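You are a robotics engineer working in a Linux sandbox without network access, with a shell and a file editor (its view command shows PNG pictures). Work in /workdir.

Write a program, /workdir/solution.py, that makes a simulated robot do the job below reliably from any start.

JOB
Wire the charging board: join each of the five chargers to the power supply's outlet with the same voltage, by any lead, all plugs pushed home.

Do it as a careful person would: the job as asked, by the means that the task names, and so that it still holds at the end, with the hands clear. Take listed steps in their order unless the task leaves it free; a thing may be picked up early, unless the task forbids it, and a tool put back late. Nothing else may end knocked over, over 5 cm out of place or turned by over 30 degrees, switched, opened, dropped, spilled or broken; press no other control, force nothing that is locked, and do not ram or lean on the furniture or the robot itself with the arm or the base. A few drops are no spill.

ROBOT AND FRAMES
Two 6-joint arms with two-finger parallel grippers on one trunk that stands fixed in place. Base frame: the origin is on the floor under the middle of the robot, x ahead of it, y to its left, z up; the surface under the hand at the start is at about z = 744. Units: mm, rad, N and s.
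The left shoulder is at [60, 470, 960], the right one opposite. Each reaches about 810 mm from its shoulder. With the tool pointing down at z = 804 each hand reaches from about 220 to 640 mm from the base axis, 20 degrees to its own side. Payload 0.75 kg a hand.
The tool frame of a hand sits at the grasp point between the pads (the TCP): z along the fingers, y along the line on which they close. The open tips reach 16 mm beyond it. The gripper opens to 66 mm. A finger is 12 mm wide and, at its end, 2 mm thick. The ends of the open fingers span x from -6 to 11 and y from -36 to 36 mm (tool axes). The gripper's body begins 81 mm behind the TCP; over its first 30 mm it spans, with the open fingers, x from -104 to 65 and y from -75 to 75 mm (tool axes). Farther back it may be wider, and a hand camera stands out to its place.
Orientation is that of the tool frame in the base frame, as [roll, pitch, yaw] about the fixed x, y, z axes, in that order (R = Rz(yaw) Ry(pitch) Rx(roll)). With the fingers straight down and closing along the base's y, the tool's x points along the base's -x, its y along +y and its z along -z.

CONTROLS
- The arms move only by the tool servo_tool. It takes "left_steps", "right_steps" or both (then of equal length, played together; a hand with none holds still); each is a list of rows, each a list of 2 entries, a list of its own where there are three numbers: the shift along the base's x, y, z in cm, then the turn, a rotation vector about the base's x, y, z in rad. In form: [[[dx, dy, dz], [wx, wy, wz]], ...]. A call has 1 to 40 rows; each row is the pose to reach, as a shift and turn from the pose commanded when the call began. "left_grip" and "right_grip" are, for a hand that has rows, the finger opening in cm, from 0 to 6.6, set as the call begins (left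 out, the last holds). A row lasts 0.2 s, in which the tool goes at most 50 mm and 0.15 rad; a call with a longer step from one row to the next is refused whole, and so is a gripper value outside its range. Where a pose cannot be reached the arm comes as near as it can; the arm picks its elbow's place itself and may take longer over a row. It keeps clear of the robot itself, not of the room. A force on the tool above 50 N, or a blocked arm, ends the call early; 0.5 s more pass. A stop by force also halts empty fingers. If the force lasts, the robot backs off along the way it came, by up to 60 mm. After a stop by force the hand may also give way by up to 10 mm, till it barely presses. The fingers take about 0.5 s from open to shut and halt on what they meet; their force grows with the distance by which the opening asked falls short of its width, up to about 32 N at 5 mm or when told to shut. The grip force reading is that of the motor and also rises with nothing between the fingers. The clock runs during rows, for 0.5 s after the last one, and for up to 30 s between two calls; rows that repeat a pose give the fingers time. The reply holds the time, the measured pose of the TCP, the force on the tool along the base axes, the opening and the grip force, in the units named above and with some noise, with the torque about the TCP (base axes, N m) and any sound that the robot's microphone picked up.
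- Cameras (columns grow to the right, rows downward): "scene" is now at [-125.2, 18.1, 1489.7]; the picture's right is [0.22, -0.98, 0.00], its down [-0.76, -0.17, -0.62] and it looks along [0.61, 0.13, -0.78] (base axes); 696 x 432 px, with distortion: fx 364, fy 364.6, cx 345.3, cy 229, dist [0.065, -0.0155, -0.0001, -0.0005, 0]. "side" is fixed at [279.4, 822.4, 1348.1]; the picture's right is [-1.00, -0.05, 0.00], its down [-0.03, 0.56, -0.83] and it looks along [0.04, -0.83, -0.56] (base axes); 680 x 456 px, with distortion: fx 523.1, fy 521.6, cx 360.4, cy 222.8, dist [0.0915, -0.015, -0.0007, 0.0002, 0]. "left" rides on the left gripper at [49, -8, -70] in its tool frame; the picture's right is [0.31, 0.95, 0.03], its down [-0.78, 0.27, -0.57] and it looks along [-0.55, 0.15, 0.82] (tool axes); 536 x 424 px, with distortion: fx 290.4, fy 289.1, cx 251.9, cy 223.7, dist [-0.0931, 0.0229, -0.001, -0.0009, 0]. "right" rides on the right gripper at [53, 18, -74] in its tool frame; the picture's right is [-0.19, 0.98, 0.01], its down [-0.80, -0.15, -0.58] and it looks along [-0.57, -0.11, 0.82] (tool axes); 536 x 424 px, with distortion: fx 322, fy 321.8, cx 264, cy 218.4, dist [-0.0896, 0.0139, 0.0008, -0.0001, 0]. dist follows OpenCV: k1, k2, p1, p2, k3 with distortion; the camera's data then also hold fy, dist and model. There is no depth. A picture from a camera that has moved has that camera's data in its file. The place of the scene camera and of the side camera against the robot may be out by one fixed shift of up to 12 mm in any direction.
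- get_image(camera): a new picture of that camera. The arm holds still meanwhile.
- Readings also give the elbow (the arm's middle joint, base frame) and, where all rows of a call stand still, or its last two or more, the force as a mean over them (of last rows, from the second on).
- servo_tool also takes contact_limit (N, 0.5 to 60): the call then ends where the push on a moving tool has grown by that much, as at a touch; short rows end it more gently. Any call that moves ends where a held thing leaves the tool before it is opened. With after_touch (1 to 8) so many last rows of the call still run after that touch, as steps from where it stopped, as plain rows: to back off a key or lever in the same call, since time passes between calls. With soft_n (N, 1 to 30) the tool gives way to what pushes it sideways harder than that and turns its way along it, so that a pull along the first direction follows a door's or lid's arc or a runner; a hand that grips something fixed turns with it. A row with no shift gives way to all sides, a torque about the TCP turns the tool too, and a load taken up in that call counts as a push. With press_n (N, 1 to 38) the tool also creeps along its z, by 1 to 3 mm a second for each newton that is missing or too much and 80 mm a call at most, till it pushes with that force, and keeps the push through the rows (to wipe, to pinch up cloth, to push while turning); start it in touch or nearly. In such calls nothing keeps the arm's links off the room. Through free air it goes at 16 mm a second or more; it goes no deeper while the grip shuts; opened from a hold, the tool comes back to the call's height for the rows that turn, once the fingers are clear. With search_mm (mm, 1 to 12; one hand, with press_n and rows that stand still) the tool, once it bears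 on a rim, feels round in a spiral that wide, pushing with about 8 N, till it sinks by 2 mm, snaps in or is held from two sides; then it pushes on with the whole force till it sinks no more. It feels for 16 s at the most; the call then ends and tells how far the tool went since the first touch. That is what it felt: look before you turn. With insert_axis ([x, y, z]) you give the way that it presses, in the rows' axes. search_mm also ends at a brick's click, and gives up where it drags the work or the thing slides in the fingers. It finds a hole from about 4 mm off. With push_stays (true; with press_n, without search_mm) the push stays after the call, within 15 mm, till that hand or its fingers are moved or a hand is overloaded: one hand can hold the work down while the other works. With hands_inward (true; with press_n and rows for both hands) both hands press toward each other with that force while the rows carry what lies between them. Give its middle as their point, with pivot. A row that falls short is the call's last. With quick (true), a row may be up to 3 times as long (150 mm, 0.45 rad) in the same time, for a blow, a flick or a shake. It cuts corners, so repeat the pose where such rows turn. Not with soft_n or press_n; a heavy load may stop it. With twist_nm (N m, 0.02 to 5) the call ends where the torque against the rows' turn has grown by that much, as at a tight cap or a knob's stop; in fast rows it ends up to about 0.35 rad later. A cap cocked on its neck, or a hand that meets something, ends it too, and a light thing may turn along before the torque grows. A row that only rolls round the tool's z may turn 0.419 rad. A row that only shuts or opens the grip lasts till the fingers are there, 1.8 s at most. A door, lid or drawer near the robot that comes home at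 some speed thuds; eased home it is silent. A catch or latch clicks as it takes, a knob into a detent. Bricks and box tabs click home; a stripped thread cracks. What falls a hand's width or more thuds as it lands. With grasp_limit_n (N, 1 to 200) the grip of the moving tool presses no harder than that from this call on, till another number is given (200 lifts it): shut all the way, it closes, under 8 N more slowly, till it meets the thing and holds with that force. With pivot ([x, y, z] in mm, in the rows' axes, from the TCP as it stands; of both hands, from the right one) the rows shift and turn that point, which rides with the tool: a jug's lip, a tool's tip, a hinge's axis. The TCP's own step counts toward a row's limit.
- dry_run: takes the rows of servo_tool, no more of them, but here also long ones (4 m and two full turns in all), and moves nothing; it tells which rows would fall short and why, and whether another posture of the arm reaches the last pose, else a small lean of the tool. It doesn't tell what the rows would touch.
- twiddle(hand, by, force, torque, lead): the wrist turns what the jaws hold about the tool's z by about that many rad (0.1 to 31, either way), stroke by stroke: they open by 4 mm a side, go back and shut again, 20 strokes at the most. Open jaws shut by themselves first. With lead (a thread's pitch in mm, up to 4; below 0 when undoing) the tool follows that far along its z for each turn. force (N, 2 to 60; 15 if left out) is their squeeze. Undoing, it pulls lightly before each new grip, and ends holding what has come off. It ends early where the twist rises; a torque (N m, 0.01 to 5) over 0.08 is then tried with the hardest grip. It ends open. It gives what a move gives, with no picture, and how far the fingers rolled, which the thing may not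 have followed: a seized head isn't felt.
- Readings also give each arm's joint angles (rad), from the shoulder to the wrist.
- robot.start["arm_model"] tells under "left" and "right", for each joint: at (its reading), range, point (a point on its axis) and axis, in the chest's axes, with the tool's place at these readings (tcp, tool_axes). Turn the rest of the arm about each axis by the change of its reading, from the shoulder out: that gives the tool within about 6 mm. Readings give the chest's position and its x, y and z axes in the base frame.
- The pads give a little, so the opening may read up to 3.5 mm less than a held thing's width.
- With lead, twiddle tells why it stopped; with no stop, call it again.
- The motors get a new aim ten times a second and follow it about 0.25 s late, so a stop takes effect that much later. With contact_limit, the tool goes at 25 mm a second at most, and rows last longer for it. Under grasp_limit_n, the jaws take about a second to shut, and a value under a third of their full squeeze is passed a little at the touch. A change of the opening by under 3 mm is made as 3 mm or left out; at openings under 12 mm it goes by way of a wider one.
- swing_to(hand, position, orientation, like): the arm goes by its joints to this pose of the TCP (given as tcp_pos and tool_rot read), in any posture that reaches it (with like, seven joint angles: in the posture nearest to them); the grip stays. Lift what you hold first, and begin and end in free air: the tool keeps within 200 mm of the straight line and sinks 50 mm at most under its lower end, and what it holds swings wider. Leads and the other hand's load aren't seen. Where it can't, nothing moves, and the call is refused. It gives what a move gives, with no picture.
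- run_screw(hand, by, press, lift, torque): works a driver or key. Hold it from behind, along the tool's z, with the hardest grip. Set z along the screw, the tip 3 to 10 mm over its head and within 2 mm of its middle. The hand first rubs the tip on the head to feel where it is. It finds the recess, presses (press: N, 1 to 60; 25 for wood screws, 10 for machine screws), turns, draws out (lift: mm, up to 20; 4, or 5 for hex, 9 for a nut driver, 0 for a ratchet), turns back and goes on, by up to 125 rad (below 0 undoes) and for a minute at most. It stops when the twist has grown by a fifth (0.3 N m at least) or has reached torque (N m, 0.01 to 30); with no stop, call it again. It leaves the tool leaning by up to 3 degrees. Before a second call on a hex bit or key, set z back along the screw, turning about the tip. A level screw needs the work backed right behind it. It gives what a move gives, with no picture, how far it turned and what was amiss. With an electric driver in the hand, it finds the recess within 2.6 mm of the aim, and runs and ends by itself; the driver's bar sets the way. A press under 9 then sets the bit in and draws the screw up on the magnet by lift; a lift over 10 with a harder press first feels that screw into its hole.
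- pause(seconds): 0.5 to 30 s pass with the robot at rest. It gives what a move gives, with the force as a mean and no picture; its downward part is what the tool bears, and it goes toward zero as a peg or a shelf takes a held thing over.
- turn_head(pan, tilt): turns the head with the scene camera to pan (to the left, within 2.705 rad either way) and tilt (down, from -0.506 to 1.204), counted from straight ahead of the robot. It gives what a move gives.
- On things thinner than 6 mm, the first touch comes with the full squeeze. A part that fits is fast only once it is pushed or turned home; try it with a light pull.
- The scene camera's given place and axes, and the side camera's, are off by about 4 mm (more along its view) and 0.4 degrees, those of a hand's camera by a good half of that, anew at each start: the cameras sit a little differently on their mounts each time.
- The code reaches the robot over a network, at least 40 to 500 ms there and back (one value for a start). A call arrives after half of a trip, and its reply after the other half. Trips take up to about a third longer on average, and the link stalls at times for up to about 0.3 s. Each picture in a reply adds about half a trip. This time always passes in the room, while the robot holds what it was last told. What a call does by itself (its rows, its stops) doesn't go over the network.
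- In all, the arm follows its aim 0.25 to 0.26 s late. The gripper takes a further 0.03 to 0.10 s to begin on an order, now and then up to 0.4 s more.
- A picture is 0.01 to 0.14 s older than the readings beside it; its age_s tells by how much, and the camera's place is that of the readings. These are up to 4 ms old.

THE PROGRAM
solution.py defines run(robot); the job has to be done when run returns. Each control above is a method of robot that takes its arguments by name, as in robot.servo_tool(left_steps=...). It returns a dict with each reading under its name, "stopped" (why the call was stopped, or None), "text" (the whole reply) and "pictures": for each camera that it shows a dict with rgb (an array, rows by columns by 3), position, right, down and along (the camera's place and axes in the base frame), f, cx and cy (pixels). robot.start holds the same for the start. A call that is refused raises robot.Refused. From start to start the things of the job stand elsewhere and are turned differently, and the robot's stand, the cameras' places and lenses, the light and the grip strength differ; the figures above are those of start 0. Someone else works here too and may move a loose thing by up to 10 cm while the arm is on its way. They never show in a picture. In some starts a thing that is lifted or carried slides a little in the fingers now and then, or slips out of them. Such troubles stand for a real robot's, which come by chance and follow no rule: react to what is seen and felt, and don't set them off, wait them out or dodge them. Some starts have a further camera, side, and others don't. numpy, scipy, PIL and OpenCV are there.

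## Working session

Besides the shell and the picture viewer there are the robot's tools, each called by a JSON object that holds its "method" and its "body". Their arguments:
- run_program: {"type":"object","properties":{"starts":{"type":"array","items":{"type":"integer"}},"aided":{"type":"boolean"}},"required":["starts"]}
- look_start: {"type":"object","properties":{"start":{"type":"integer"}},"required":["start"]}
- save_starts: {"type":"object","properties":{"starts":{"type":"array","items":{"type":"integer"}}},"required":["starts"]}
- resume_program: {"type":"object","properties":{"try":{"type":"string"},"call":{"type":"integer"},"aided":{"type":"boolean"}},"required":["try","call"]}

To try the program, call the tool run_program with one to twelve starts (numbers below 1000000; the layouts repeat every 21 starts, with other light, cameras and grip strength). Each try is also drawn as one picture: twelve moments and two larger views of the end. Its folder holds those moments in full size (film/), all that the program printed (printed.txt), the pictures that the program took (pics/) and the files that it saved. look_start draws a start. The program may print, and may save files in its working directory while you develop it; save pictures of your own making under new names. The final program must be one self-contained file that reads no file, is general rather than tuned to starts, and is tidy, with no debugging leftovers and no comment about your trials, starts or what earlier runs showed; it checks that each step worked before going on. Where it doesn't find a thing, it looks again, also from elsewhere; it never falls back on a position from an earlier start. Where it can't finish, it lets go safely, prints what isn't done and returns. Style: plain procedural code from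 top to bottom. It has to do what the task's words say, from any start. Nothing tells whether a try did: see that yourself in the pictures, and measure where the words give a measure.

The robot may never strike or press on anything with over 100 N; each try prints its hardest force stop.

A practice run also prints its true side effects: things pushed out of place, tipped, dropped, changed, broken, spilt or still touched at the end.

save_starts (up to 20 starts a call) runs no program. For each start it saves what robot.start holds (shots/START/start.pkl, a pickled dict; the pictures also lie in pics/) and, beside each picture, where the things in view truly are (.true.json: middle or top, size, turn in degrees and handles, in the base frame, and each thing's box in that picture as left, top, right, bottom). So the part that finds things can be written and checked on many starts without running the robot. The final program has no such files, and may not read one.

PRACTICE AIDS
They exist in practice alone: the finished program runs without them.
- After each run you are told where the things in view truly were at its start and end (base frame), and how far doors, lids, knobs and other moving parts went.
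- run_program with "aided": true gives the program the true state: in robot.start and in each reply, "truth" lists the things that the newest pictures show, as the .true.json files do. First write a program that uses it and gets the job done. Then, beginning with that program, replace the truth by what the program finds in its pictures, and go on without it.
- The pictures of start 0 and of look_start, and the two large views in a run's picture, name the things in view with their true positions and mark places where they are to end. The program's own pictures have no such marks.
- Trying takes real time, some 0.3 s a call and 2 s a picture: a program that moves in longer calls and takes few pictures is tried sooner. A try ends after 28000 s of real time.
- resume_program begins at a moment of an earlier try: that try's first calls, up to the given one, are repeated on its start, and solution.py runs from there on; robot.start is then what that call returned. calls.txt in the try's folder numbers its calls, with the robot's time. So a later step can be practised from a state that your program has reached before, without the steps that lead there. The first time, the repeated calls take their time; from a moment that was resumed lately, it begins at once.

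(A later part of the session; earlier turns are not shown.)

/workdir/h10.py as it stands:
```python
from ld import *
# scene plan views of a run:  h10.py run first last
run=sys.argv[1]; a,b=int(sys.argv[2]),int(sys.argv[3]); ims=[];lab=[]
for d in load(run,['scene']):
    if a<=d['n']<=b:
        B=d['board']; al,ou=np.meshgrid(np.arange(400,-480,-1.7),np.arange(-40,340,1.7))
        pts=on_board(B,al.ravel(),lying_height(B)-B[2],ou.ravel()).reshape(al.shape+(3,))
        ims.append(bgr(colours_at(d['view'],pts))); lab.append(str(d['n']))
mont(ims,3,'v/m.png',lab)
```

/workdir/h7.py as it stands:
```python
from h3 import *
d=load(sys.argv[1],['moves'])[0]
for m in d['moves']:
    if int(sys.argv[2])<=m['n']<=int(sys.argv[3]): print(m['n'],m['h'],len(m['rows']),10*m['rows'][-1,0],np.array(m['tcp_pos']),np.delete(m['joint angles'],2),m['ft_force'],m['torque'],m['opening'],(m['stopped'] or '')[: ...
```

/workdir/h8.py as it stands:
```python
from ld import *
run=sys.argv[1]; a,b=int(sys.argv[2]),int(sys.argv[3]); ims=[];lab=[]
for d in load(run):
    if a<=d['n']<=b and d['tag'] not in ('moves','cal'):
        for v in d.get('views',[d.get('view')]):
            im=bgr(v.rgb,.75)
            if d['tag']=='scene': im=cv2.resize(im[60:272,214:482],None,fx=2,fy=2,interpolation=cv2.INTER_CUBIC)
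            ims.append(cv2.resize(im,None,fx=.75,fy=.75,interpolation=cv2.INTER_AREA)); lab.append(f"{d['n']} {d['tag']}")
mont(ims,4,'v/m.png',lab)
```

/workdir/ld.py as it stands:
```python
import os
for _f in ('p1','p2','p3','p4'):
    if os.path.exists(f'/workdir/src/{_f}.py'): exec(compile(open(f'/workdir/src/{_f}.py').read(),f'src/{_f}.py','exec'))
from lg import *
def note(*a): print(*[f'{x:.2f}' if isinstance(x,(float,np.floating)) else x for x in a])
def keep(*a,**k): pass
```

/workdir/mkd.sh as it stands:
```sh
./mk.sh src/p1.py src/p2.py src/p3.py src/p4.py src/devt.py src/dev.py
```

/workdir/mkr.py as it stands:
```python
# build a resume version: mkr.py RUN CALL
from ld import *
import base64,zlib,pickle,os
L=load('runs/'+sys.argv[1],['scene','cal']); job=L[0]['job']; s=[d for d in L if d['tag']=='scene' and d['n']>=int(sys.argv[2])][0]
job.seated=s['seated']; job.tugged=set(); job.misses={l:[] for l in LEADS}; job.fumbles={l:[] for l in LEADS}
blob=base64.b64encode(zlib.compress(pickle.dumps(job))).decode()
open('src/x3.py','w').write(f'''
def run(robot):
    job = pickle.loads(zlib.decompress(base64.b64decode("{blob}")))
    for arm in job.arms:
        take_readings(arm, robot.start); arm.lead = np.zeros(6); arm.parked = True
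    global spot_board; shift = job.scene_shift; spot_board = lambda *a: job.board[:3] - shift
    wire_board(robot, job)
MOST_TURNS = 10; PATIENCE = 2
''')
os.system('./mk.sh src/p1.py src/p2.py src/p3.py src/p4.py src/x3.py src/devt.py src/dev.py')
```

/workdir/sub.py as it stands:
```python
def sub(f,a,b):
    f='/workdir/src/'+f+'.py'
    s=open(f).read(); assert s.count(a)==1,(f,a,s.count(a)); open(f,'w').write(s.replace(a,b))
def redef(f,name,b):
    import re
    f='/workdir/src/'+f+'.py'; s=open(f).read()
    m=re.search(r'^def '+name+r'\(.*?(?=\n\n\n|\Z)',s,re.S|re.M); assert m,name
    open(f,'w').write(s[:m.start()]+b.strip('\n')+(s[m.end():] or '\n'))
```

{"method": "resume_program", "body": {"try": "021_start69", "call": 390, "aided": true}}

```text
start 69: the program ran to its end; ended at 1183 s after 250 calls; force stops 0; side effects: none; picture: runs/023_start69/film.png
truly, at the start (base frame, mm): black lead middle [256.0, -85.0, 739.0]; black barrel plug middle [336.0, 107.0, 742.0], turned 118.0 degrees; black barrel plug middle [225.0, -300.0, 742.0], turned -31.0 degrees; red lead middle [405.0, -106.0, 740.0]; red barrel plug middle [360.0, 90.0, 743.0], turned 158.0 degrees; red barrel plug middle [421.0, -320.0, 742.0], turned 161.0 degrees; white lead middle [350.0, -226.0, 739.0]; white barrel plug middle [345.0, -11.0, 742.0], turned 153.0 degrees; white barrel plug middle [296.0, -421.0, 742.0], turned -79.0 degrees; blue lead middle [394.0, -243.0, 739.0]; blue barrel plug middle [370.0, -26.0, 742.0], turned -123.0 degrees; blue barrel plug middle [416.0, -461.0, 742.0], turned 52.0 degrees; yellow lead middle [407.0, -163.0, 740.0]; yellow barrel plug middle [461.0, 46.0, 742.0], turned 162.0 degrees; yellow barrel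 plug middle [375.0, -379.0, 742.0], turned -77.0 degrees; insert box middle [331.0, -538.0, 758.0], turned -105.0 degrees
truly, at the end (base frame, mm): black lead middle [390.0, -330.0, 777.0]; black barrel plug middle [443.0, -473.0, 771.0], turned -100.0 degrees; black barrel plug middle [470.0, -212.0, 771.0], turned -96.0 degrees; red lead middle [396.0, -53.0, 752.0]; red barrel plug middle [499.0, 74.0, 771.0], turned -78.0 degrees; red barrel plug middle [474.0, -175.0, 771.0], turned 99.0 degrees; white lead middle [369.0, -261.0, 753.0]; white barrel plug middle [478.0, -138.0, 771.0], turned -105.0 degrees; white barrel plug middle [451.0, -399.0, 771.0], turned 84.0 degrees; blue lead middle [380.0, -126.0, 751.0]; blue barrel plug middle [490.0, -17.0, 771.0], turned -86.0 degrees; blue barrel plug middle [466.0, -250.0, 771.0], turned 88.0 degrees; yellow lead middle [377.0, -188.0, 757.0]; yellow barrel plug middle [481.0, -101.0, 771.0], turned 49.0 degrees; yellow barrel plug middle [458.0, -324.0, 771.0], turned -96.0 degrees; insert box middle [331.0, -538.0, 758.0], turned -105.0 degrees
```

```bash
cd /workdir && python3 ev.py runs/023_start69 | cut -c1-220; python3 h8.py runs/023_start69 38 62;  python3 mkr.py 021_start72 333
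```

```text
== runs/023_start69 pairs True out 0.4 z-range 0 OK steps 4 gaps [1.5, 1.0, -1.0, 1.0, 0.5, 1.0, 0.5, 0.5, 1.0, 1.5] forces  20+0.4
  [2] black to 5 [-423 130] yaw 2.79 s0.62 | fit 0.11 moved [4.23 19.13 -1.98] dyaw 0.21 pitch -0.00
  [13] black to 5 [-256 220] yaw 2.79 s0.23 | fit 0.17 moved [15.31 1.48 -0.58] dyaw 0.01 pitch 0.01
  [23] pull black | cable [-254 211] 0.66 [12. 12.] | cl 1.40 h -0.19 lat 3.62
  [89] seat 0 red 0.99 [-0.03 -0.25 0.1] [-0.5 1.5 0.] 0.90 | cl 10.10 h 26.90 lat 0.23 | push 32 [0.05 0.15 -9.02]
  [109] seat 1 blue 0.99 [0.03 0.25 0.86] [-0.5 1. 0.] 0.88 | cl 10.80 h 27.40 lat 0.14 | push 20 [-0.87 0.27 -10.39] | [BLK] | push 26 [0.13 0.18 -9.93] | [BLK] | push 32 [0.09 0.27 -9.98]
  [126] seat 2 yellow 0.97 [-0.03 -0.25 -0.4] [0. -1. 0.39] 0.92 | cl 10.80 h 26.78 lat 0.38 | push 26 [-1.15 0.07 -12.] | [BLK] | push 32 [0.2 -0.03 -11.46]
  [142] seat 3 white 0.99 [-0.03 -0.25 -0.66] [-0.5 1. 0.] 0.73 | cl 10.50 h 27.90 lat 0.55 | push 32 [-1.1 0.43 -10.53]
  [158] seat 4 red 0.98 [0. 0. -0.66] [0. 0.5 0.] 0.90 | cl 10.10 h 27.83 lat -0.65 | push 32 [-0.85 -0.06 -10.67]
  [176] seat 6 blue 0.89 [-0.03 -0.25 -0.4] [0. 0.5 0.] 0.89 | cl 10.50 h 27.65 lat 0.14 | push 32 [-0.99 -0.37 -10.83]
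  [192] seat 7 yellow 0.99 [0.03 0.25 0.35] [0.5 0.5 0.] 0.92 | cl 10.50 h 27.57 lat -0.70 | push 32 [-0.46 0.43 -10.77]
  [211] seat 8 white 0.98 [0. 0. 0.1] [0. 1. 1.18] 0.75 | cl 10.50 h 26.11 lat 0.03 | push 32 [-0.5 0.24 -9.84]
  [231] seat 9 black 0.98 [-0.03 -0.25 0.1] [0. 1.5 0.39] 0.77 | cl 10.80 h 26.32 lat 0.48 | push 32 [0.82 0.2 -9.62] | 
```

View /workdir/v/m.png

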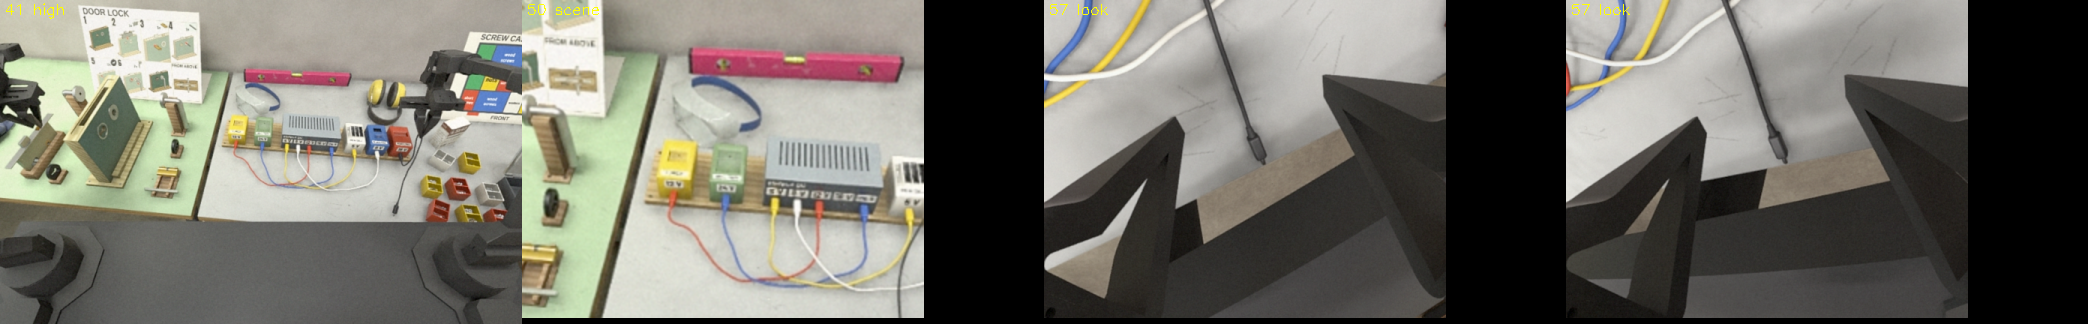

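{"method": "resume_program", "body": {"try": "021_start72", "call": 332, "aided": true}}

```text
start 72: the program ran to its end; ended at 1016 s after 294 calls; force stops 0; side effects: none; picture: runs/024_start72/film.png
truly, at the start (base frame, mm): black lead middle [266.0, -203.0, 748.0]; black barrel plug middle [256.0, 14.0, 752.0], turned 133.0 degrees; black barrel plug middle [252.0, -418.0, 752.0], turned -110.0 degrees; red lead middle [328.0, -37.0, 748.0]; red barrel plug middle [372.0, 154.0, 752.0], turned 103.0 degrees; red barrel plug middle [309.0, -238.0, 752.0], turned -86.0 degrees; white lead middle [407.0, -146.0, 750.0]; white barrel plug middle [357.0, 42.0, 752.0], turned 146.0 degrees; white barrel plug middle [331.0, -337.0, 752.0], turned -85.0 degrees; blue lead middle [420.0, -110.0, 748.0]; blue barrel plug middle [430.0, 110.0, 752.0], turned -131.0 degrees; blue barrel plug middle [399.0, -329.0, 752.0], turned 67.0 degrees; yellow lead middle [441.0, -251.0, 748.0]; yellow barrel plug middle [458.0, -39.0, 752.0], turned 125.0 degrees; yellow barrel plug middle [390.0, -454.0, 752.0], turned -72.0 degrees; insert box middle [350.0, -479.0, 767.0], turned -91.0 degrees
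truly, at the end (base frame, mm): black lead middle [383.0, -296.0, 764.0]; black barrel plug middle [491.0, -176.0, 782.0], turned 87.0 degrees; black barrel plug middle [468.0, -434.0, 782.0], turned 83.0 degrees; red lead middle [410.0, -3.0, 764.0]; red barrel plug middle [518.0, 113.0, 782.0], turned -97.0 degrees; red barrel plug middle [495.0, -136.0, 782.0], turned 88.0 degrees; white lead middle [398.0, -214.0, 764.0]; white barrel plug middle [498.0, -96.0, 782.0], turned 85.0 degrees; white barrel plug middle [475.0, -360.0, 782.0], turned 85.0 degrees; blue lead middle [399.0, -86.0, 761.0]; blue barrel plug middle [509.0, 24.0, 782.0], turned 86.0 degrees; blue barrel plug middle [488.0, -215.0, 782.0], turned 101.0 degrees; yellow lead middle [393.0, -173.0, 762.0]; yellow barrel plug middle [502.0, -56.0, 782.0], turned 95.0 degrees; yellow barrel plug middle [481.0, -285.0, 782.0], turned 88.0 degrees; insert box middle [350.0, -479.0, 767.0], turned -91.0 degrees
```

```bash
cd /workdir && python3 ev.py runs/024_start72 | grep -v ' seat ' | cut -c1-220; python3 h10.py runs/024_start72 20 130
```

```text
== runs/024_start72 pairs True out 0.4 z-range 0 OK steps 6 gaps [1.0, 1.0, -1.5, 0.5, 1.0, 1.0, 0.5, 1.0, 1.5, 1.5] forces  20+0.3 20+1.1 20+0.3
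  [2] white to 3 [-48 151] yaw 1.92 s0.29 | fit 0.07 moved [-2.7 53.57 -6.18] dyaw -0.48 pitch -0.01
  [12] white to 3 [-71 137] yaw -1.05 s0.30 | fit 0.04 moved [-17.99 41.78 -1.45] dyaw 3.00 pitch 0.01
  [22] pull white | cable [-57 148] 0.52 [12. 6.] | cl 2.40 h 2.12 lat 1.49
```

View /workdir/v/m.png

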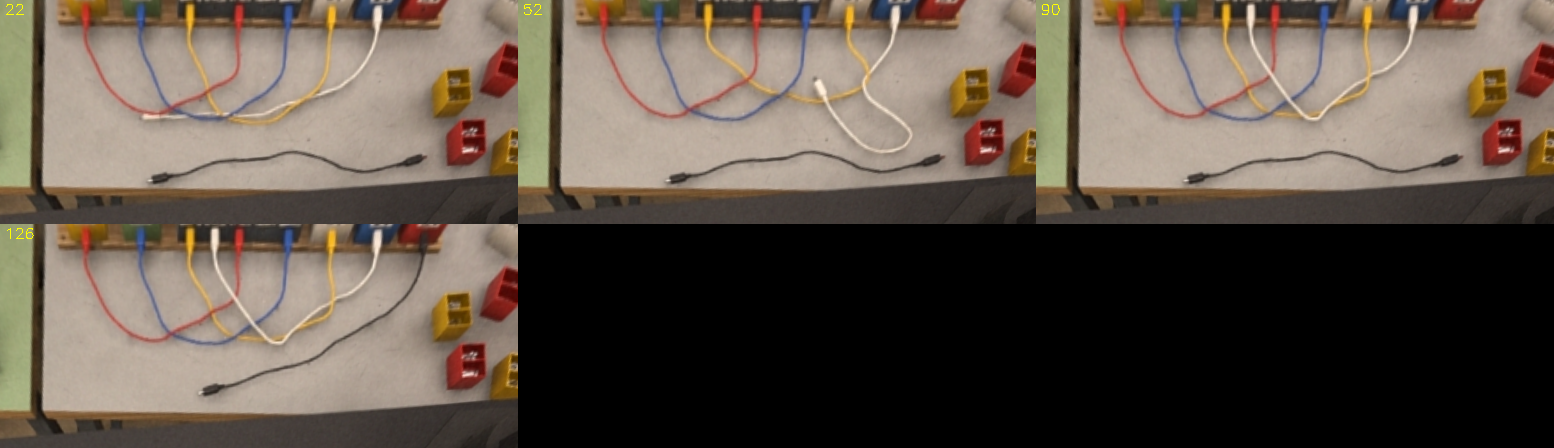

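```bash
cd /workdir && cp -r src src_024 && python3 - <<'E'
from sub import *
redef('p4','plugging_order','''
def plugging_order(pairs):
    """The sockets in an order that keeps finished leads from hanging over plugs still to be taken.

    Four leads have their left ends cleared away first. The last begins at the right, which draws
    its free end in from the table's edge.
    """
    lefts, rights = zip(*sorted(sorted(pair) for pair in pairs))
    return [*lefts[3::-1], *rights, lefts[4]]
''')
E
./mkd.sh
```

```text
(no output)
```

{"method": "run_program", "body": {"starts": [85,90,91,93,96,98,103,104], "aided": true}}

```text
start 85: the program ran to its end; ended at 809 s after 467 calls; force stops 0; side effects: none; picture: runs/025_start85/film.png
truly, at the start (base frame, mm): black lead middle [296.0, -137.0, 743.0]; black barrel plug middle [258.0, 76.0, 747.0], turned -133.0 degrees; black barrel plug middle [276.0, -353.0, 747.0], turned -117.0 degrees; red lead middle [386.0, -153.0, 744.0]; red barrel plug middle [339.0, 54.0, 747.0], turned 137.0 degrees; red barrel plug middle [363.0, -339.0, 747.0], turned -150.0 degrees; white lead middle [416.0, -206.0, 745.0]; white barrel plug middle [373.0, -25.0, 747.0], turned 145.0 degrees; white barrel plug middle [406.0, -415.0, 747.0], turned -41.0 degrees; blue lead middle [428.0, -94.0, 743.0]; blue barrel plug middle [413.0, 126.0, 747.0], turned 171.0 degrees; blue barrel plug middle [443.0, -314.0, 747.0], turned 33.0 degrees; yellow lead middle [500.0, -220.0, 743.0]; yellow barrel plug middle [458.0, -7.0, 747.0], turned -113.0 degrees; yellow barrel plug middle [486.0, -438.0, 747.0], turned 1.0 degrees; insert box middle [316.0, -454.0, 762.0], turned -45.0 degrees
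truly, at the end (base frame, mm): black lead middle [425.0, -282.0, 757.0]; black barrel plug middle [520.0, -153.0, 776.0], turned 90.0 degrees; black barrel plug middle [526.0, -413.0, 777.0], turned 89.0 degrees; red lead middle [417.0, 4.0, 758.0]; red barrel plug middle [513.0, 137.0, 776.0], turned -133.0 degrees; red barrel plug middle [519.0, -113.0, 776.0], turned 79.0 degrees; white lead middle [418.0, -155.0, 757.0]; white barrel plug middle [517.0, -35.0, 776.0], turned -91.0 degrees; white barrel plug middle [522.0, -263.0, 777.0], turned 36.0 degrees; blue lead middle [417.0, -76.0, 756.0]; blue barrel plug middle [515.0, 47.0, 776.0], turned 96.0 degrees; blue barrel plug middle [521.0, -193.0, 776.0], turned -165.0 degrees; yellow lead middle [427.0, -211.0, 755.0]; yellow barrel plug middle [518.0, -74.0, 776.0], turned 141.0 degrees; yellow barrel plug middle [524.0, -338.0, 776.0], turned 95.0 degrees; insert box middle [315.0, -540.0, 762.0], turned -97.0 degrees

start 90: the program ran to its end; ended at 878 s after 517 calls; force stops 0; side effects: none; picture: runs/025_start90/film.png
truly, at the start (base frame, mm): black lead middle [254.0, -85.0, 739.0]; black barrel plug middle [335.0, 104.0, 742.0], turned 108.0 degrees; black barrel plug middle [225.0, -299.0, 742.0], turned -33.0 degrees; red lead middle [409.0, -107.0, 740.0]; red barrel plug middle [362.0, 83.0, 743.0], turned 149.0 degrees; red barrel plug middle [420.0, -316.0, 742.0], turned -143.0 degrees; white lead middle [350.0, -223.0, 739.0]; white barrel plug middle [344.0, -11.0, 742.0], turned 139.0 degrees; white barrel plug middle [297.0, -412.0, 742.0], turned -85.0 degrees; blue lead middle [393.0, -241.0, 739.0]; blue barrel plug middle [378.0, -23.0,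 742.0], turned -153.0 degrees; blue barrel plug middle [416.0, -459.0, 742.0], turned 71.0 degrees; yellow lead middle [406.0, -164.0, 740.0]; yellow barrel plug middle [461.0, 44.0, 742.0], turned 121.0 degrees; yellow barrel plug middle [375.0, -380.0, 742.0], turned -81.0 degrees; lock cylinder middle [388.0, 291.0, 759.0], turned -96.0 degrees
truly, at the end (base frame, mm): black lead middle [362.0, -331.0, 752.0]; black barrel plug middle [470.0, -212.0, 771.0], turned -99.0 degrees; black barrel plug middle [443.0, -473.0, 771.0], turned -96.0 degrees; red lead middle [395.0, -53.0, 752.0]; red barrel plug middle [499.0, 74.0, 771.0], turned -118.0 degrees; red barrel plug middle [474.0, -175.0, 771.0], turned 151.0 degrees; white lead middle [377.0, -124.0, 755.0]; white barrel plug middle [490.0, -16.0, 771.0], turned -99.0 degrees; white barrel plug middle [466.0, -250.0, 771.0], turned 176.0 degrees; blue lead middle [369.0, -200.0, 752.0]; blue barrel plug middle [482.0, -100.0, 771.0], turned 124.0 degrees; blue barrel plug middle [458.0, -324.0, 771.0], turned 87.0 degrees; yellow lead middle [386.0, -240.0, 758.0]; yellow barrel plug middle [478.0, -138.0, 771.0], turned 11.0 degrees; yellow barrel plug middle [451.0, -399.0, 771.0], turned -91.0 degrees; insert box middle [331.0, -538.0, 758.0], turned -105.0 degrees

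start 91: the program ran to its end; ended at 892 s after 460 calls; force stops 0; side effects: none; picture: runs/025_start91/film.png
truly, at the start (base frame, mm): black lead middle [331.0, 84.0, 750.0]; black barrel plug middle [290.0, 298.0, 753.0], turned 146.0 degrees; black barrel plug middle [326.0, -134.0, 753.0], turned -63.0 degrees; red lead middle [410.0, 88.0, 749.0]; red barrel plug middle [413.0, 309.0, 753.0], turned -140.0 degrees; red barrel plug middle [408.0, -132.0, 753.0], turned 64.0 degrees; white lead middle [371.0, -20.0, 749.0]; white barrel plug middle [380.0, 199.0, 753.0], turned 137.0 degrees; white barrel plug middle [363.0, -241.0, 753.0], turned -51.0 degrees; blue lead middle [441.0, -35.0, 749.0]; blue barrel plug middle [425.0, 183.0, 753.0], turned 156.0 degrees; blue barrel plug middle [413.0, -246.0, 753.0], turned -41.0 degrees; yellow lead middle [467.0, 37.0, 750.0]; yellow barrel plug middle [440.0, 253.0, 753.0], turned 143.0 degrees; yellow barrel plug middle [482.0, -177.0, 753.0], turned -51.0 degrees; insert box middle [345.0, -343.0, 768.0], turned -84.0 degrees
truly, at the end (base frame, mm): black lead middle [432.0, -129.0, 766.0]; black barrel plug middle [521.0, 9.0, 783.0], turned 93.0 degrees; black barrel plug middle [536.0, -252.0, 783.0], turned 4.0 degrees; red lead middle [413.0, 168.0, 764.0]; red barrel plug middle [505.0, 297.0, 783.0], turned -131.0 degrees; red barrel plug middle [519.0, 48.0, 783.0], turned 93.0 degrees; white lead middle [416.0, 82.0, 765.0]; white barrel plug middle [510.0, 208.0, 783.0], turned 177.0 degrees; white barrel plug middle [524.0, -31.0, 783.0], turned -88.0 degrees; blue lead middle [429.0, -49.0, 765.0]; blue barrel plug middle [517.0, 87.0, 782.0], turned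 -170.0 degrees; blue barrel plug middle [532.0, -177.0, 783.0], turned -112.0 degrees; yellow lead middle [420.0, 2.0, 762.0]; yellow barrel plug middle [515.0, 127.0, 783.0], turned 180.0 degrees; yellow barrel plug middle [528.0, -102.0, 783.0], turned -122.0 degrees; left case latch middle [554.0, -599.0, 959.0], turned to 85.0 degrees (shut 0.0, open 85.0)
truly, parts that move: left case latch turns from 0 (shut) to 85 (open) degrees: 85 at the start, 85 to 85 on the way, 85 at the end

start 93: the program ran to its end; ended at 823 s after 473 calls; force stops 0; side effects: none; picture: runs/025_start93/film.png
truly, at the start (base frame, mm): black lead middle [265.0, -201.0, 748.0]; black barrel plug middle [254.0, 18.0, 752.0], turned -115.0 degrees; black barrel plug middle [250.0, -421.0, 752.0], turned -53.0 degrees; red lead middle [329.0, -38.0, 748.0]; red barrel plug middle [372.0, 163.0, 752.0], turned 115.0 degrees; red barrel plug middle [309.0, -247.0, 752.0], turned -81.0 degrees; white lead middle [395.0, -149.0, 750.0]; white barrel plug middle [358.0, 49.0, 752.0], turned 134.0 degrees; white barrel plug middle [324.0, -350.0, 752.0], turned -66.0 degrees; blue lead middle [417.0, -110.0, 748.0]; blue barrel plug middle [430.0, 110.0, 752.0], turned -127.0 degrees; blue barrel plug middle [398.0, -330.0, 752.0], turned 56.0 degrees; yellow lead middle [436.0, -254.0, 748.0]; yellow barrel plug middle [458.0, -37.0, 752.0], turned 132.0 degrees; yellow barrel plug middle [395.0, -467.0, 752.0], turned -13.0 degrees; insert box middle [350.0, -479.0, 767.0], turned -91.0 degrees
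truly, at the end (base frame, mm): black lead middle [383.0, -296.0, 766.0]; black barrel plug middle [491.0, -175.0, 783.0], turned -3.0 degrees; black barrel plug middle [468.0, -434.0, 782.0], turned 86.0 degrees; red lead middle [410.0, -3.0, 765.0]; red barrel plug middle [518.0, 113.0, 782.0], turned -137.0 degrees; red barrel plug middle [495.0, -136.0, 782.0], turned -4.0 degrees; white lead middle [398.0, -85.0, 763.0]; white barrel plug middle [509.0, 23.0, 782.0], turned -93.0 degrees; white barrel plug middle [488.0, -215.0, 783.0], turned -7.0 degrees; blue lead middle [390.0, -157.0, 763.0]; blue barrel plug middle [502.0, -56.0, 782.0], turned 86.0 degrees; blue barrel plug middle [481.0, -285.0, 782.0], turned -95.0 degrees; yellow lead middle [391.0, -221.0, 763.0]; yellow barrel plug middle [498.0, -96.0, 782.0], turned 96.0 degrees; yellow barrel plug middle [475.0, -360.0, 782.0], turned 80.0 degrees; insert box middle [350.0, -479.0, 767.0], turned -91.0 degrees

start 96: the program ran to its end; ended at 1105 s after 605 calls; force stops 0; side effects: none; picture: runs/025_start96/film.png
truly, at the start (base frame, mm): black lead middle [242.0, -130.0, 733.0]; black barrel plug middle [293.0, 78.0, 738.0], turned 1.0 degrees; black barrel plug middle [285.0, -311.0, 738.0], turned 19.0 degrees; red lead middle [340.0, -33.0, 734.0]; red barrel plug middle [275.0, 166.0, 738.0], turned 160.0 degrees; red barrel plug middle [336.0, -246.0, 738.0], turned -109.0 degrees; white lead middle [414.0, -188.0, 736.0]; white barrel plug middle [425.0, 28.0, 738.0], turned 171.0 degrees; white barrel plug middle [423.0, -406.0, 738.0], turned -43.0 degrees; blue lead middle [393.0, -161.0, 734.0]; blue barrel plug middle [381.0, 56.0, 738.0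], turned -156.0 degrees; blue barrel plug middle [362.0, -367.0, 738.0], turned -112.0 degrees; yellow lead middle [443.0, -109.0, 735.0]; yellow barrel plug middle [512.0, 93.0, 738.0], turned 15.0 degrees; yellow barrel plug middle [464.0, -311.0, 738.0], turned 18.0 degrees; insert box middle [367.0, -457.0, 753.0], turned -91.0 degrees
truly, at the end (base frame, mm): black lead middle [414.0, -48.0, 751.0]; black barrel plug middle [512.0, 74.0, 767.0], turned 174.0 degrees; black barrel plug middle [497.0, -166.0, 768.0], turned -27.0 degrees; red lead middle [442.0, 42.0, 757.0]; red barrel plug middle [518.0, 164.0, 768.0], turned 144.0 degrees; red barrel plug middle [502.0, -85.0, 767.0], turned -150.0 degrees; white lead middle [401.0, -172.0, 746.0]; white barrel plug middle [505.0, -46.0, 767.0], turned -99.0 degrees; white barrel plug middle [487.0, -310.0, 767.0], turned 91.0 degrees; blue lead middle [399.0, -106.0, 749.0]; blue barrel plug middle [507.0, -6.0, 767.0], turned -97.0 degrees; blue barrel plug middle [492.0, -235.0, 768.0], turned -142.0 degrees; yellow lead middle [397.0, -254.0, 747.0]; yellow barrel plug middle [499.0, -126.0, 767.0], turned 172.0 degrees; yellow barrel plug middle [482.0, -385.0, 768.0], turned 84.0 degrees; insert box middle [362.0, -532.0, 753.0], turned -93.0 degrees

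start 98: the program ran to its end; ended at 50 s after 26 calls; force stops 0; side effects: none; picture: runs/025_start98/film.png
truly, at the start (base frame, mm): black lead middle [247.0, -135.0, 740.0]; black barrel plug middle [275.0, 79.0, 743.0], turned -36.0 degrees; black barrel plug middle [236.0, -342.0, 743.0], turned -33.0 degrees; red lead middle [289.0, -184.0, 739.0]; red barrel plug middle [305.0, 35.0, 743.0], turned -118.0 degrees; red barrel plug middle [296.0, -403.0, 743.0], turned 48.0 degrees; white lead middle [399.0, -203.0, 742.0]; white barrel plug middle [463.0, -29.0, 743.0], turned 24.0 degrees; white barrel plug middle [462.0, -402.0, 743.0], turned -43.0 degrees; blue lead middle [336.0, -78.0, 739.0]; blue barrel plug middle [281.0, 134.0, 743.0], turned -61.0 degrees; blue barrel plug middle [359.0, -293.0, 743.0], turned 20.0 degrees; yellow lead middle [413.0, -96.0, 740.0]; yellow barrel plug middle [461.0, 118.0, 743.0], turned -152.0 degrees; yellow barrel plug middle [382.0, -307.0, 743.0], turned -85.0 degrees; insert box middle [359.0, -473.0, 756.0], turned -83.0 degrees
truly, at the end (base frame, mm): black lead middle [247.0, -135.0, 740.0]; black barrel plug middle [275.0, 79.0, 743.0], turned -36.0 degrees; black barrel plug middle [236.0, -342.0, 743.0], turned -33.0 degrees; red lead middle [289.0, -184.0, 739.0]; red barrel plug middle [305.0, 35.0, 743.0], turned -118.0 degrees; red barrel plug middle [296.0, -403.0, 743.0], turned 48.0 degrees; white lead middle [399.0, -203.0, 742.0]; white barrel plug middle [463.0, -29.0, 743.0], turned 24.0 degrees; white barrel plug middle [462.0, -402.0, 743.0], turned -43.0 degrees; blue lead middle [336.0, -78.0, 739.0]; blue barrel plug middle [281.0, 134.0, 743.0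], turned -61.0 degrees; blue barrel plug middle [359.0, -293.0, 743.0], turned 20.0 degrees; yellow lead middle [413.0, -96.0, 740.0]; yellow barrel plug middle [461.0, 118.0, 743.0], turned -152.0 degrees; yellow barrel plug middle [382.0, -307.0, 743.0], turned -85.0 degrees; insert box middle [359.0, -473.0, 756.0], turned -83.0 degrees
The robot refused a move: row 1 steps farther than a row can; nothing moved
Not done: the yellow charger is not joined to its outlet.
Not done: the green charger is not joined to its outlet.
Not done: the white charger is not joined to its outlet.
Not done: the blue charger is not joined to its outlet.
Not done: the red charger is not joined to its outlet.

start 103: the program ran to its end; ended at 763 s after 445 calls; force stops 0; side effects: none; picture: runs/025_start103/film.png
truly, at the start (base frame, mm): black lead middle [286.0, -78.0, 734.0]; black barrel plug middle [278.0, 136.0, 737.0], turned 139.0 degrees; black barrel plug middle [252.0, -280.0, 737.0], turned -52.0 degrees; red lead middle [333.0, 19.0, 734.0]; red barrel plug middle [336.0, 239.0, 737.0], turned 179.0 degrees; red barrel plug middle [331.0, -201.0, 737.0], turned 6.0 degrees; white lead middle [444.0, -81.0, 736.0]; white barrel plug middle [498.0, 130.0, 737.0], turned 138.0 degrees; white barrel plug middle [388.0, -282.0, 738.0], turned -83.0 degrees; blue lead middle [426.0, 8.0, 735.0]; blue barrel plug middle [470.0, 217.0, 737.0], turned -60.0 degrees; blue barrel plug middle [431.0, -206.0, 738.0], turned -76.0 degrees; yellow lead middle [467.0, 5.0, 736.0]; yellow barrel plug middle [509.0, 179.0, 738.0], turned 34.0 degrees; yellow barrel plug middle [463.0, -190.0, 737.0], turned -21.0 degrees; insert box middle [264.0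, -358.0, 752.0], turned -99.0 degrees
truly, at the end (base frame, mm): black lead middle [408.0, -158.0, 749.0]; black barrel plug middle [516.0, -36.0, 767.0], turned -90.0 degrees; black barrel plug middle [491.0, -297.0, 767.0], turned -13.0 degrees; red lead middle [432.0, 135.0, 749.0]; red barrel plug middle [542.0, 251.0, 766.0], turned 156.0 degrees; red barrel plug middle [519.0, 1.0, 767.0], turned -91.0 degrees; white lead middle [419.0, -79.0, 749.0]; white barrel plug middle [523.0, 40.0, 766.0], turned 90.0 degrees; white barrel plug middle [498.0, -222.0, 767.0], turned -22.0 degrees; blue lead middle [424.0, 54.0, 748.0]; blue barrel plug middle [533.0, 161.0, 766.0], turned -112.0 degrees; blue barrel plug middle [512.0, -74.0, 767.0], turned -22.0 degrees; yellow lead middle [417.0, -31.0, 747.0]; yellow barrel plug middle [526.0, 78.0, 766.0], turned -132.0 degrees; yellow barrel plug middle [505.0, -147.0, 766.0], turned -139.0 degrees; insert box middle [358.0, -516.0, 752.0], turned -96.0 degrees
truly, parts that move: left case latch turns from 0 (shut) to 85 (open) degrees: 85 at the start, 85 to 85 on the way, 85 at the end

start 104: the program ran to its end; ended at 791 s after 482 calls; force stops 0; side effects: none; picture: runs/025_start104/film.png
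truly, at the start (base frame, mm): black lead middle [414.0, 97.0, 739.0]; black barrel plug middle [460.0, 310.0, 741.0], turned -178.0 degrees; black barrel plug middle [354.0, -114.0, 741.0], turned 147.0 degrees; red lead middle [268.0, 11.0, 738.0]; red barrel plug middle [264.0, 224.0, 741.0], turned 141.0 degrees; red barrel plug middle [296.0, -205.0, 741.0], turned -48.0 degrees; white lead middle [321.0, -69.0, 738.0]; white barrel plug middle [377.0, 113.0, 741.0], turned 105.0 degrees; white barrel plug middle [350.0, -278.0, 741.0], turned -37.0 degrees; blue lead middle [412.0, 47.0, 738.0]; blue barrel plug middle [401.0, 266.0, 741.0], turned -159.0 degrees; blue barrel plug middle [424.0, -172.0, 741.0], turned 5.0 degrees; yellow lead middle [492.0, -59.0, 738.0]; yellow barrel plug middle [480.0, 156.0, 741.0], turned -156.0 degrees; yellow barrel plug middle [481.0, -275.0, 741.0], turned -46.0 degrees; insert box middle [310.0, -344.0, 755.0], turned -87.0 degrees
truly, at the end (base frame, mm): black lead middle [419.0, -42.0, 754.0]; black barrel plug middle [512.0, 73.0, 769.0], turned 171.0 degrees; black barrel plug middle [510.0, -190.0, 770.0], turned -25.0 degrees; red lead middle [414.0, -132.0, 753.0]; red barrel plug middle [511.0, -4.0, 770.0], turned -90.0 degrees; red barrel plug middle [510.0, -265.0, 770.0], turned -139.0 degrees; white lead middle [415.0, 155.0, 753.0]; white barrel plug middle [513.0, 285.0, 770.0], turned 132.0 degrees; white barrel plug middle [512.0, 35.0, 770.0], turned 85.0 degrees; blue lead middle [413.0, 65.0, 751.0]; blue barrel plug middle [512.0, 195.0, 770.0], turned 172.0 degrees; blue barrel plug middle [511.0, -41.0, 769.0], turned -93.0 degrees; yellow lead middle [412.0, -14.0, 751.0]; yellow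 barrel plug middle [511.0, 110.0, 770.0], turned -128.0 degrees; yellow barrel plug middle [511.0, -115.0, 770.0], turned -99.0 degrees; left case latch middle [543.0, -606.0, 957.0], turned to 85.0 degrees (shut 0.0, open 85.0)
truly, parts that move: left case latch turns from 0 (shut) to 85 (open) degrees: 85 at the start, 85 to 85 on the way, 85 at the end
```

```bash
cd /workdir && grep -A14 Traceback runs/025_start98/notes.txt | grep -v '\^\|~' | cut -c1-150; python3 h7.py runs/025_start98 14 26 | cut -c1-170; python3 ev.py runs/025_start{85,90,91,93,96,103,104} | cut -c1-260 | sed 's/forces.*//'
```

```text
[22 39s] Traceback (most recent call last):
  File "solution.py", line 1494, in run
    if job.first_board is not None and measure_board(robot, job):
  File "solution.py", line 652, in measure_board
    survey(robot, job, arm, zip(np.add(places, shift), distances))
  File "solution.py", line 616, in survey
    park(robot, arm)
  File "solution.py", line 295, in park
    rise(robot, arm, 900)
  File "solution.py", line 289, in rise
    move(robot, arm, np.r_[place[:2], height], rotation, **options)
14 left 6 [   8.94 -116.16  -29.68] [477.9 -16.9 853.5] [ 0.98  0.95  0.81 -0.45  1.07  0.96] [-7.5, 11.2, 0.2] [0.0, 0.05, -0.05] 66.0 
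16 left 5 [-22.88 -44.7    5.81] [453.6 -63.8 846.4] [ 1.04  0.82  1.26 -0.99  0.42  1.61] [5.4, -9.6, -4.1] [0.04, 0.02, 0.03] 66.0 
18 left 4 [-11.75 -56.49 -13.58] [ 445.7 -117.   845. ] [ 1.14  1.07  0.79 -0.88  0.76  1.58] [-4.7, 12.1, 1.4] [0.03, -0.08, -0.07] 66.0 
20 left 8 [ 30.02 -13.02  -5.9 ] [ 471.7 -135.6  843.2] [0.94 1.1  0.7  0.24 0.54 0.41] [-2.6, 2.3, 3.2] [0.15, 0.15, 0.02] 66.0 
23 left 3 [0. 0. 0.] [ 471.8 -135.6  843.2] [0.94 1.1  0.7  0.24 0.54 0.41] [-2.9, 2.9, 5.1] [0.2, 0.11, 0.11] 66.0 
24 left 5 [-11.76  27.27  48.94] [ 459.9 -108.1  871.6] [0.93 0.9  0.98 0.31 0.46 0.33] [9.8, -10.9, -2.8] [0.1, 0.07, 0.0] 66.0 
25 left 2 [ 1.06 -1.77 36.49] [ 460.6 -108.4  901.8] [0.93 0.87 0.95 0.27 0.52 0.37] [0.1, 0.0, -4.4] [-0.11, -0.06, -0.01] 66.0 
26 left 19 [-124.75  635.08  114.58] [ 339.5  523.6 1045.3] [-0.2  -0.37  2.01  0.01  1.31 -0.26] [0.2, -0.8, -3.9] [-0.11, -0.09, 0.07] 66.0 
== runs/025_start85 pairs True out 0.4 z-range 1 OK steps 11 gaps [1.5, 0.5, 1.0, 0.5, 0.5, 0.5, 1.0, 1.0, 1.0, 1.5] 
  [226] blue to 6 [-196 99] yaw -1.40 s1.25 | hold r behind 1 room [12. 0.]   | cl 10.80 h 4.32 lat -2.63 | lay at [-140 70] 0.50
== runs/025_start90 pairs True out 0.5 z-range 0 OK steps 13 gaps [1.5, 0.5, 0.0, 0.5, 0.0, 0.5, 1.0, 1.0, 2.0, 2.0] 
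  [79] blue to 2 [142 127] yaw 1.57 s1.04 | hold r behind -1.50 room [1. 12.]   | cl 10.40 h 4.15 lat 1.72 | lay at [175 85] 0
  [180] red to 0 [234 145] yaw 1.05 s1.21 | hold l direct behind 1 room [12. 12.]  m -0.07 | cl 10.40 h 1.46 lat 1.25 | front [1.8 0.52 2.01] | push 16 [5.21 0.28 -0.81] | FAILED | front [-0.26 2.76 3.54] | push 20 [-0.16 2.23 -9.52] | SEATED 0
  [378] black to 9 [-425 136] yaw 2.79 s0.58 | fit 0.00 moved [3.19 -2.77 1.96] dyaw 0.09 pitch 0.00
  [426] black to 5 [56 174] yaw 1.40 s0.95 | hold r behind 38 room [9. 12.] roll 0.15 m -0.24 | cl 2.60 h 1.07 lat 1.58 | lay at [-65 205] 0
== runs/025_start91 pairs True out 0.4 z-range 1 OK steps 11 gaps [1.5, 0.5, -1.5, 1.0, 0.5, 0.5, 1.0, 0.5, 0.5, 1.0] 
  [192] red to 4 [-115 152] yaw -1.40 s1.22 | hold l behind -1.50 room [12. 2.]  m -0.17 | cl 10.90 h 5.58 lat -1.81 | lay at [-50 100] 0
== runs/025_start93 pairs True out 0.5 z-range 1 OK steps 11 gaps [0.5, 0.5, 0.0, 0.0, 0.0, 0.0, 0.5, 1.0, 1.0, 2.0] 
  [277] blue to 7 [-219 101] yaw -1.40 s0.93 | hold r behind 30 room [12. 11.5]   | cl 1.90 h 1.83 lat -3.29 | lay at [-185 145] 0
== runs/025_start96 pairs True out 0.2 z-range 1 OK steps 12 gaps [1.0, 1.0, 0.5, 0.5, 0.5, 0.5, 0.5, 1.5, 1.5, 0.5] 
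  [244] red to 0 [237 255] yaw 2.27 s1.09 | hold l direct behind 1 room [12. 12.] roll -0.30 m -0.59 | cl 12.90 h 5.13 lat -0.90 | front [-0.07 -0.22 2.77] | push 24 [0.79 -0.87 -8.67] | SEATED 0
  [444] yellow to 9 [-229 98] yaw -1.40 s0.72 | hold r behind 46 room [6. 12.]   | cl 2.70 h 2.17 lat 3.00 | lay at [-275 115] 0
  [511] yellow to 5 [43 111] yaw 1.22 s0.67 | fit 0.58 moved [-1.12 4.61 -0.04] dyaw 0.10 pitch 0.01 | hold r behind 38 room [3. 12.]  m -0.10 | cl 2.70 h 3.03 lat 0.48 | lay at [-20 205] 0.50
== runs/025_start103 pairs True out 0.7 z-range 1 OK steps 10 gaps [2.0, 0.0, -1.0, 0.5, 0.0, 0.0, 0.0, 0.5, 1.0, 1.0] 
== runs/025_start104 pairs True out 0.8 z-range 1 OK steps 11 gaps [1.0, 0.5, 1.0, 1.0, 1.0, 0.5, 1.0, 0.5, 0.5, 1.0] 
  [50] yellow to 3 [118 45] yaw 2.09 s0.84 | fit 1.00 moved [-0.52 4.41 -0.02] dyaw -0.01 pitch -0.01 | hold l behind 1 room [12. 12.]  flip m -0.43 | cl 10.30 h 0.66 lat -1.65 | lay at [145 160] -0.50
  [77] black to 3 [272 66] yaw 1.40 s0.97 | hold l direct behind 1 room [12. 12.] roll -0.15 m -0.22 | cl 10.80 h 1.85 lat -2.59 | front [-0.33 0.76 2.11] | push 16 [-1.5 3.21 -1.16] | FAILED | front [-0.43 1.98 1.98] | push 16 [1.54 2.01 -1.16] | FAILED | fro
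```

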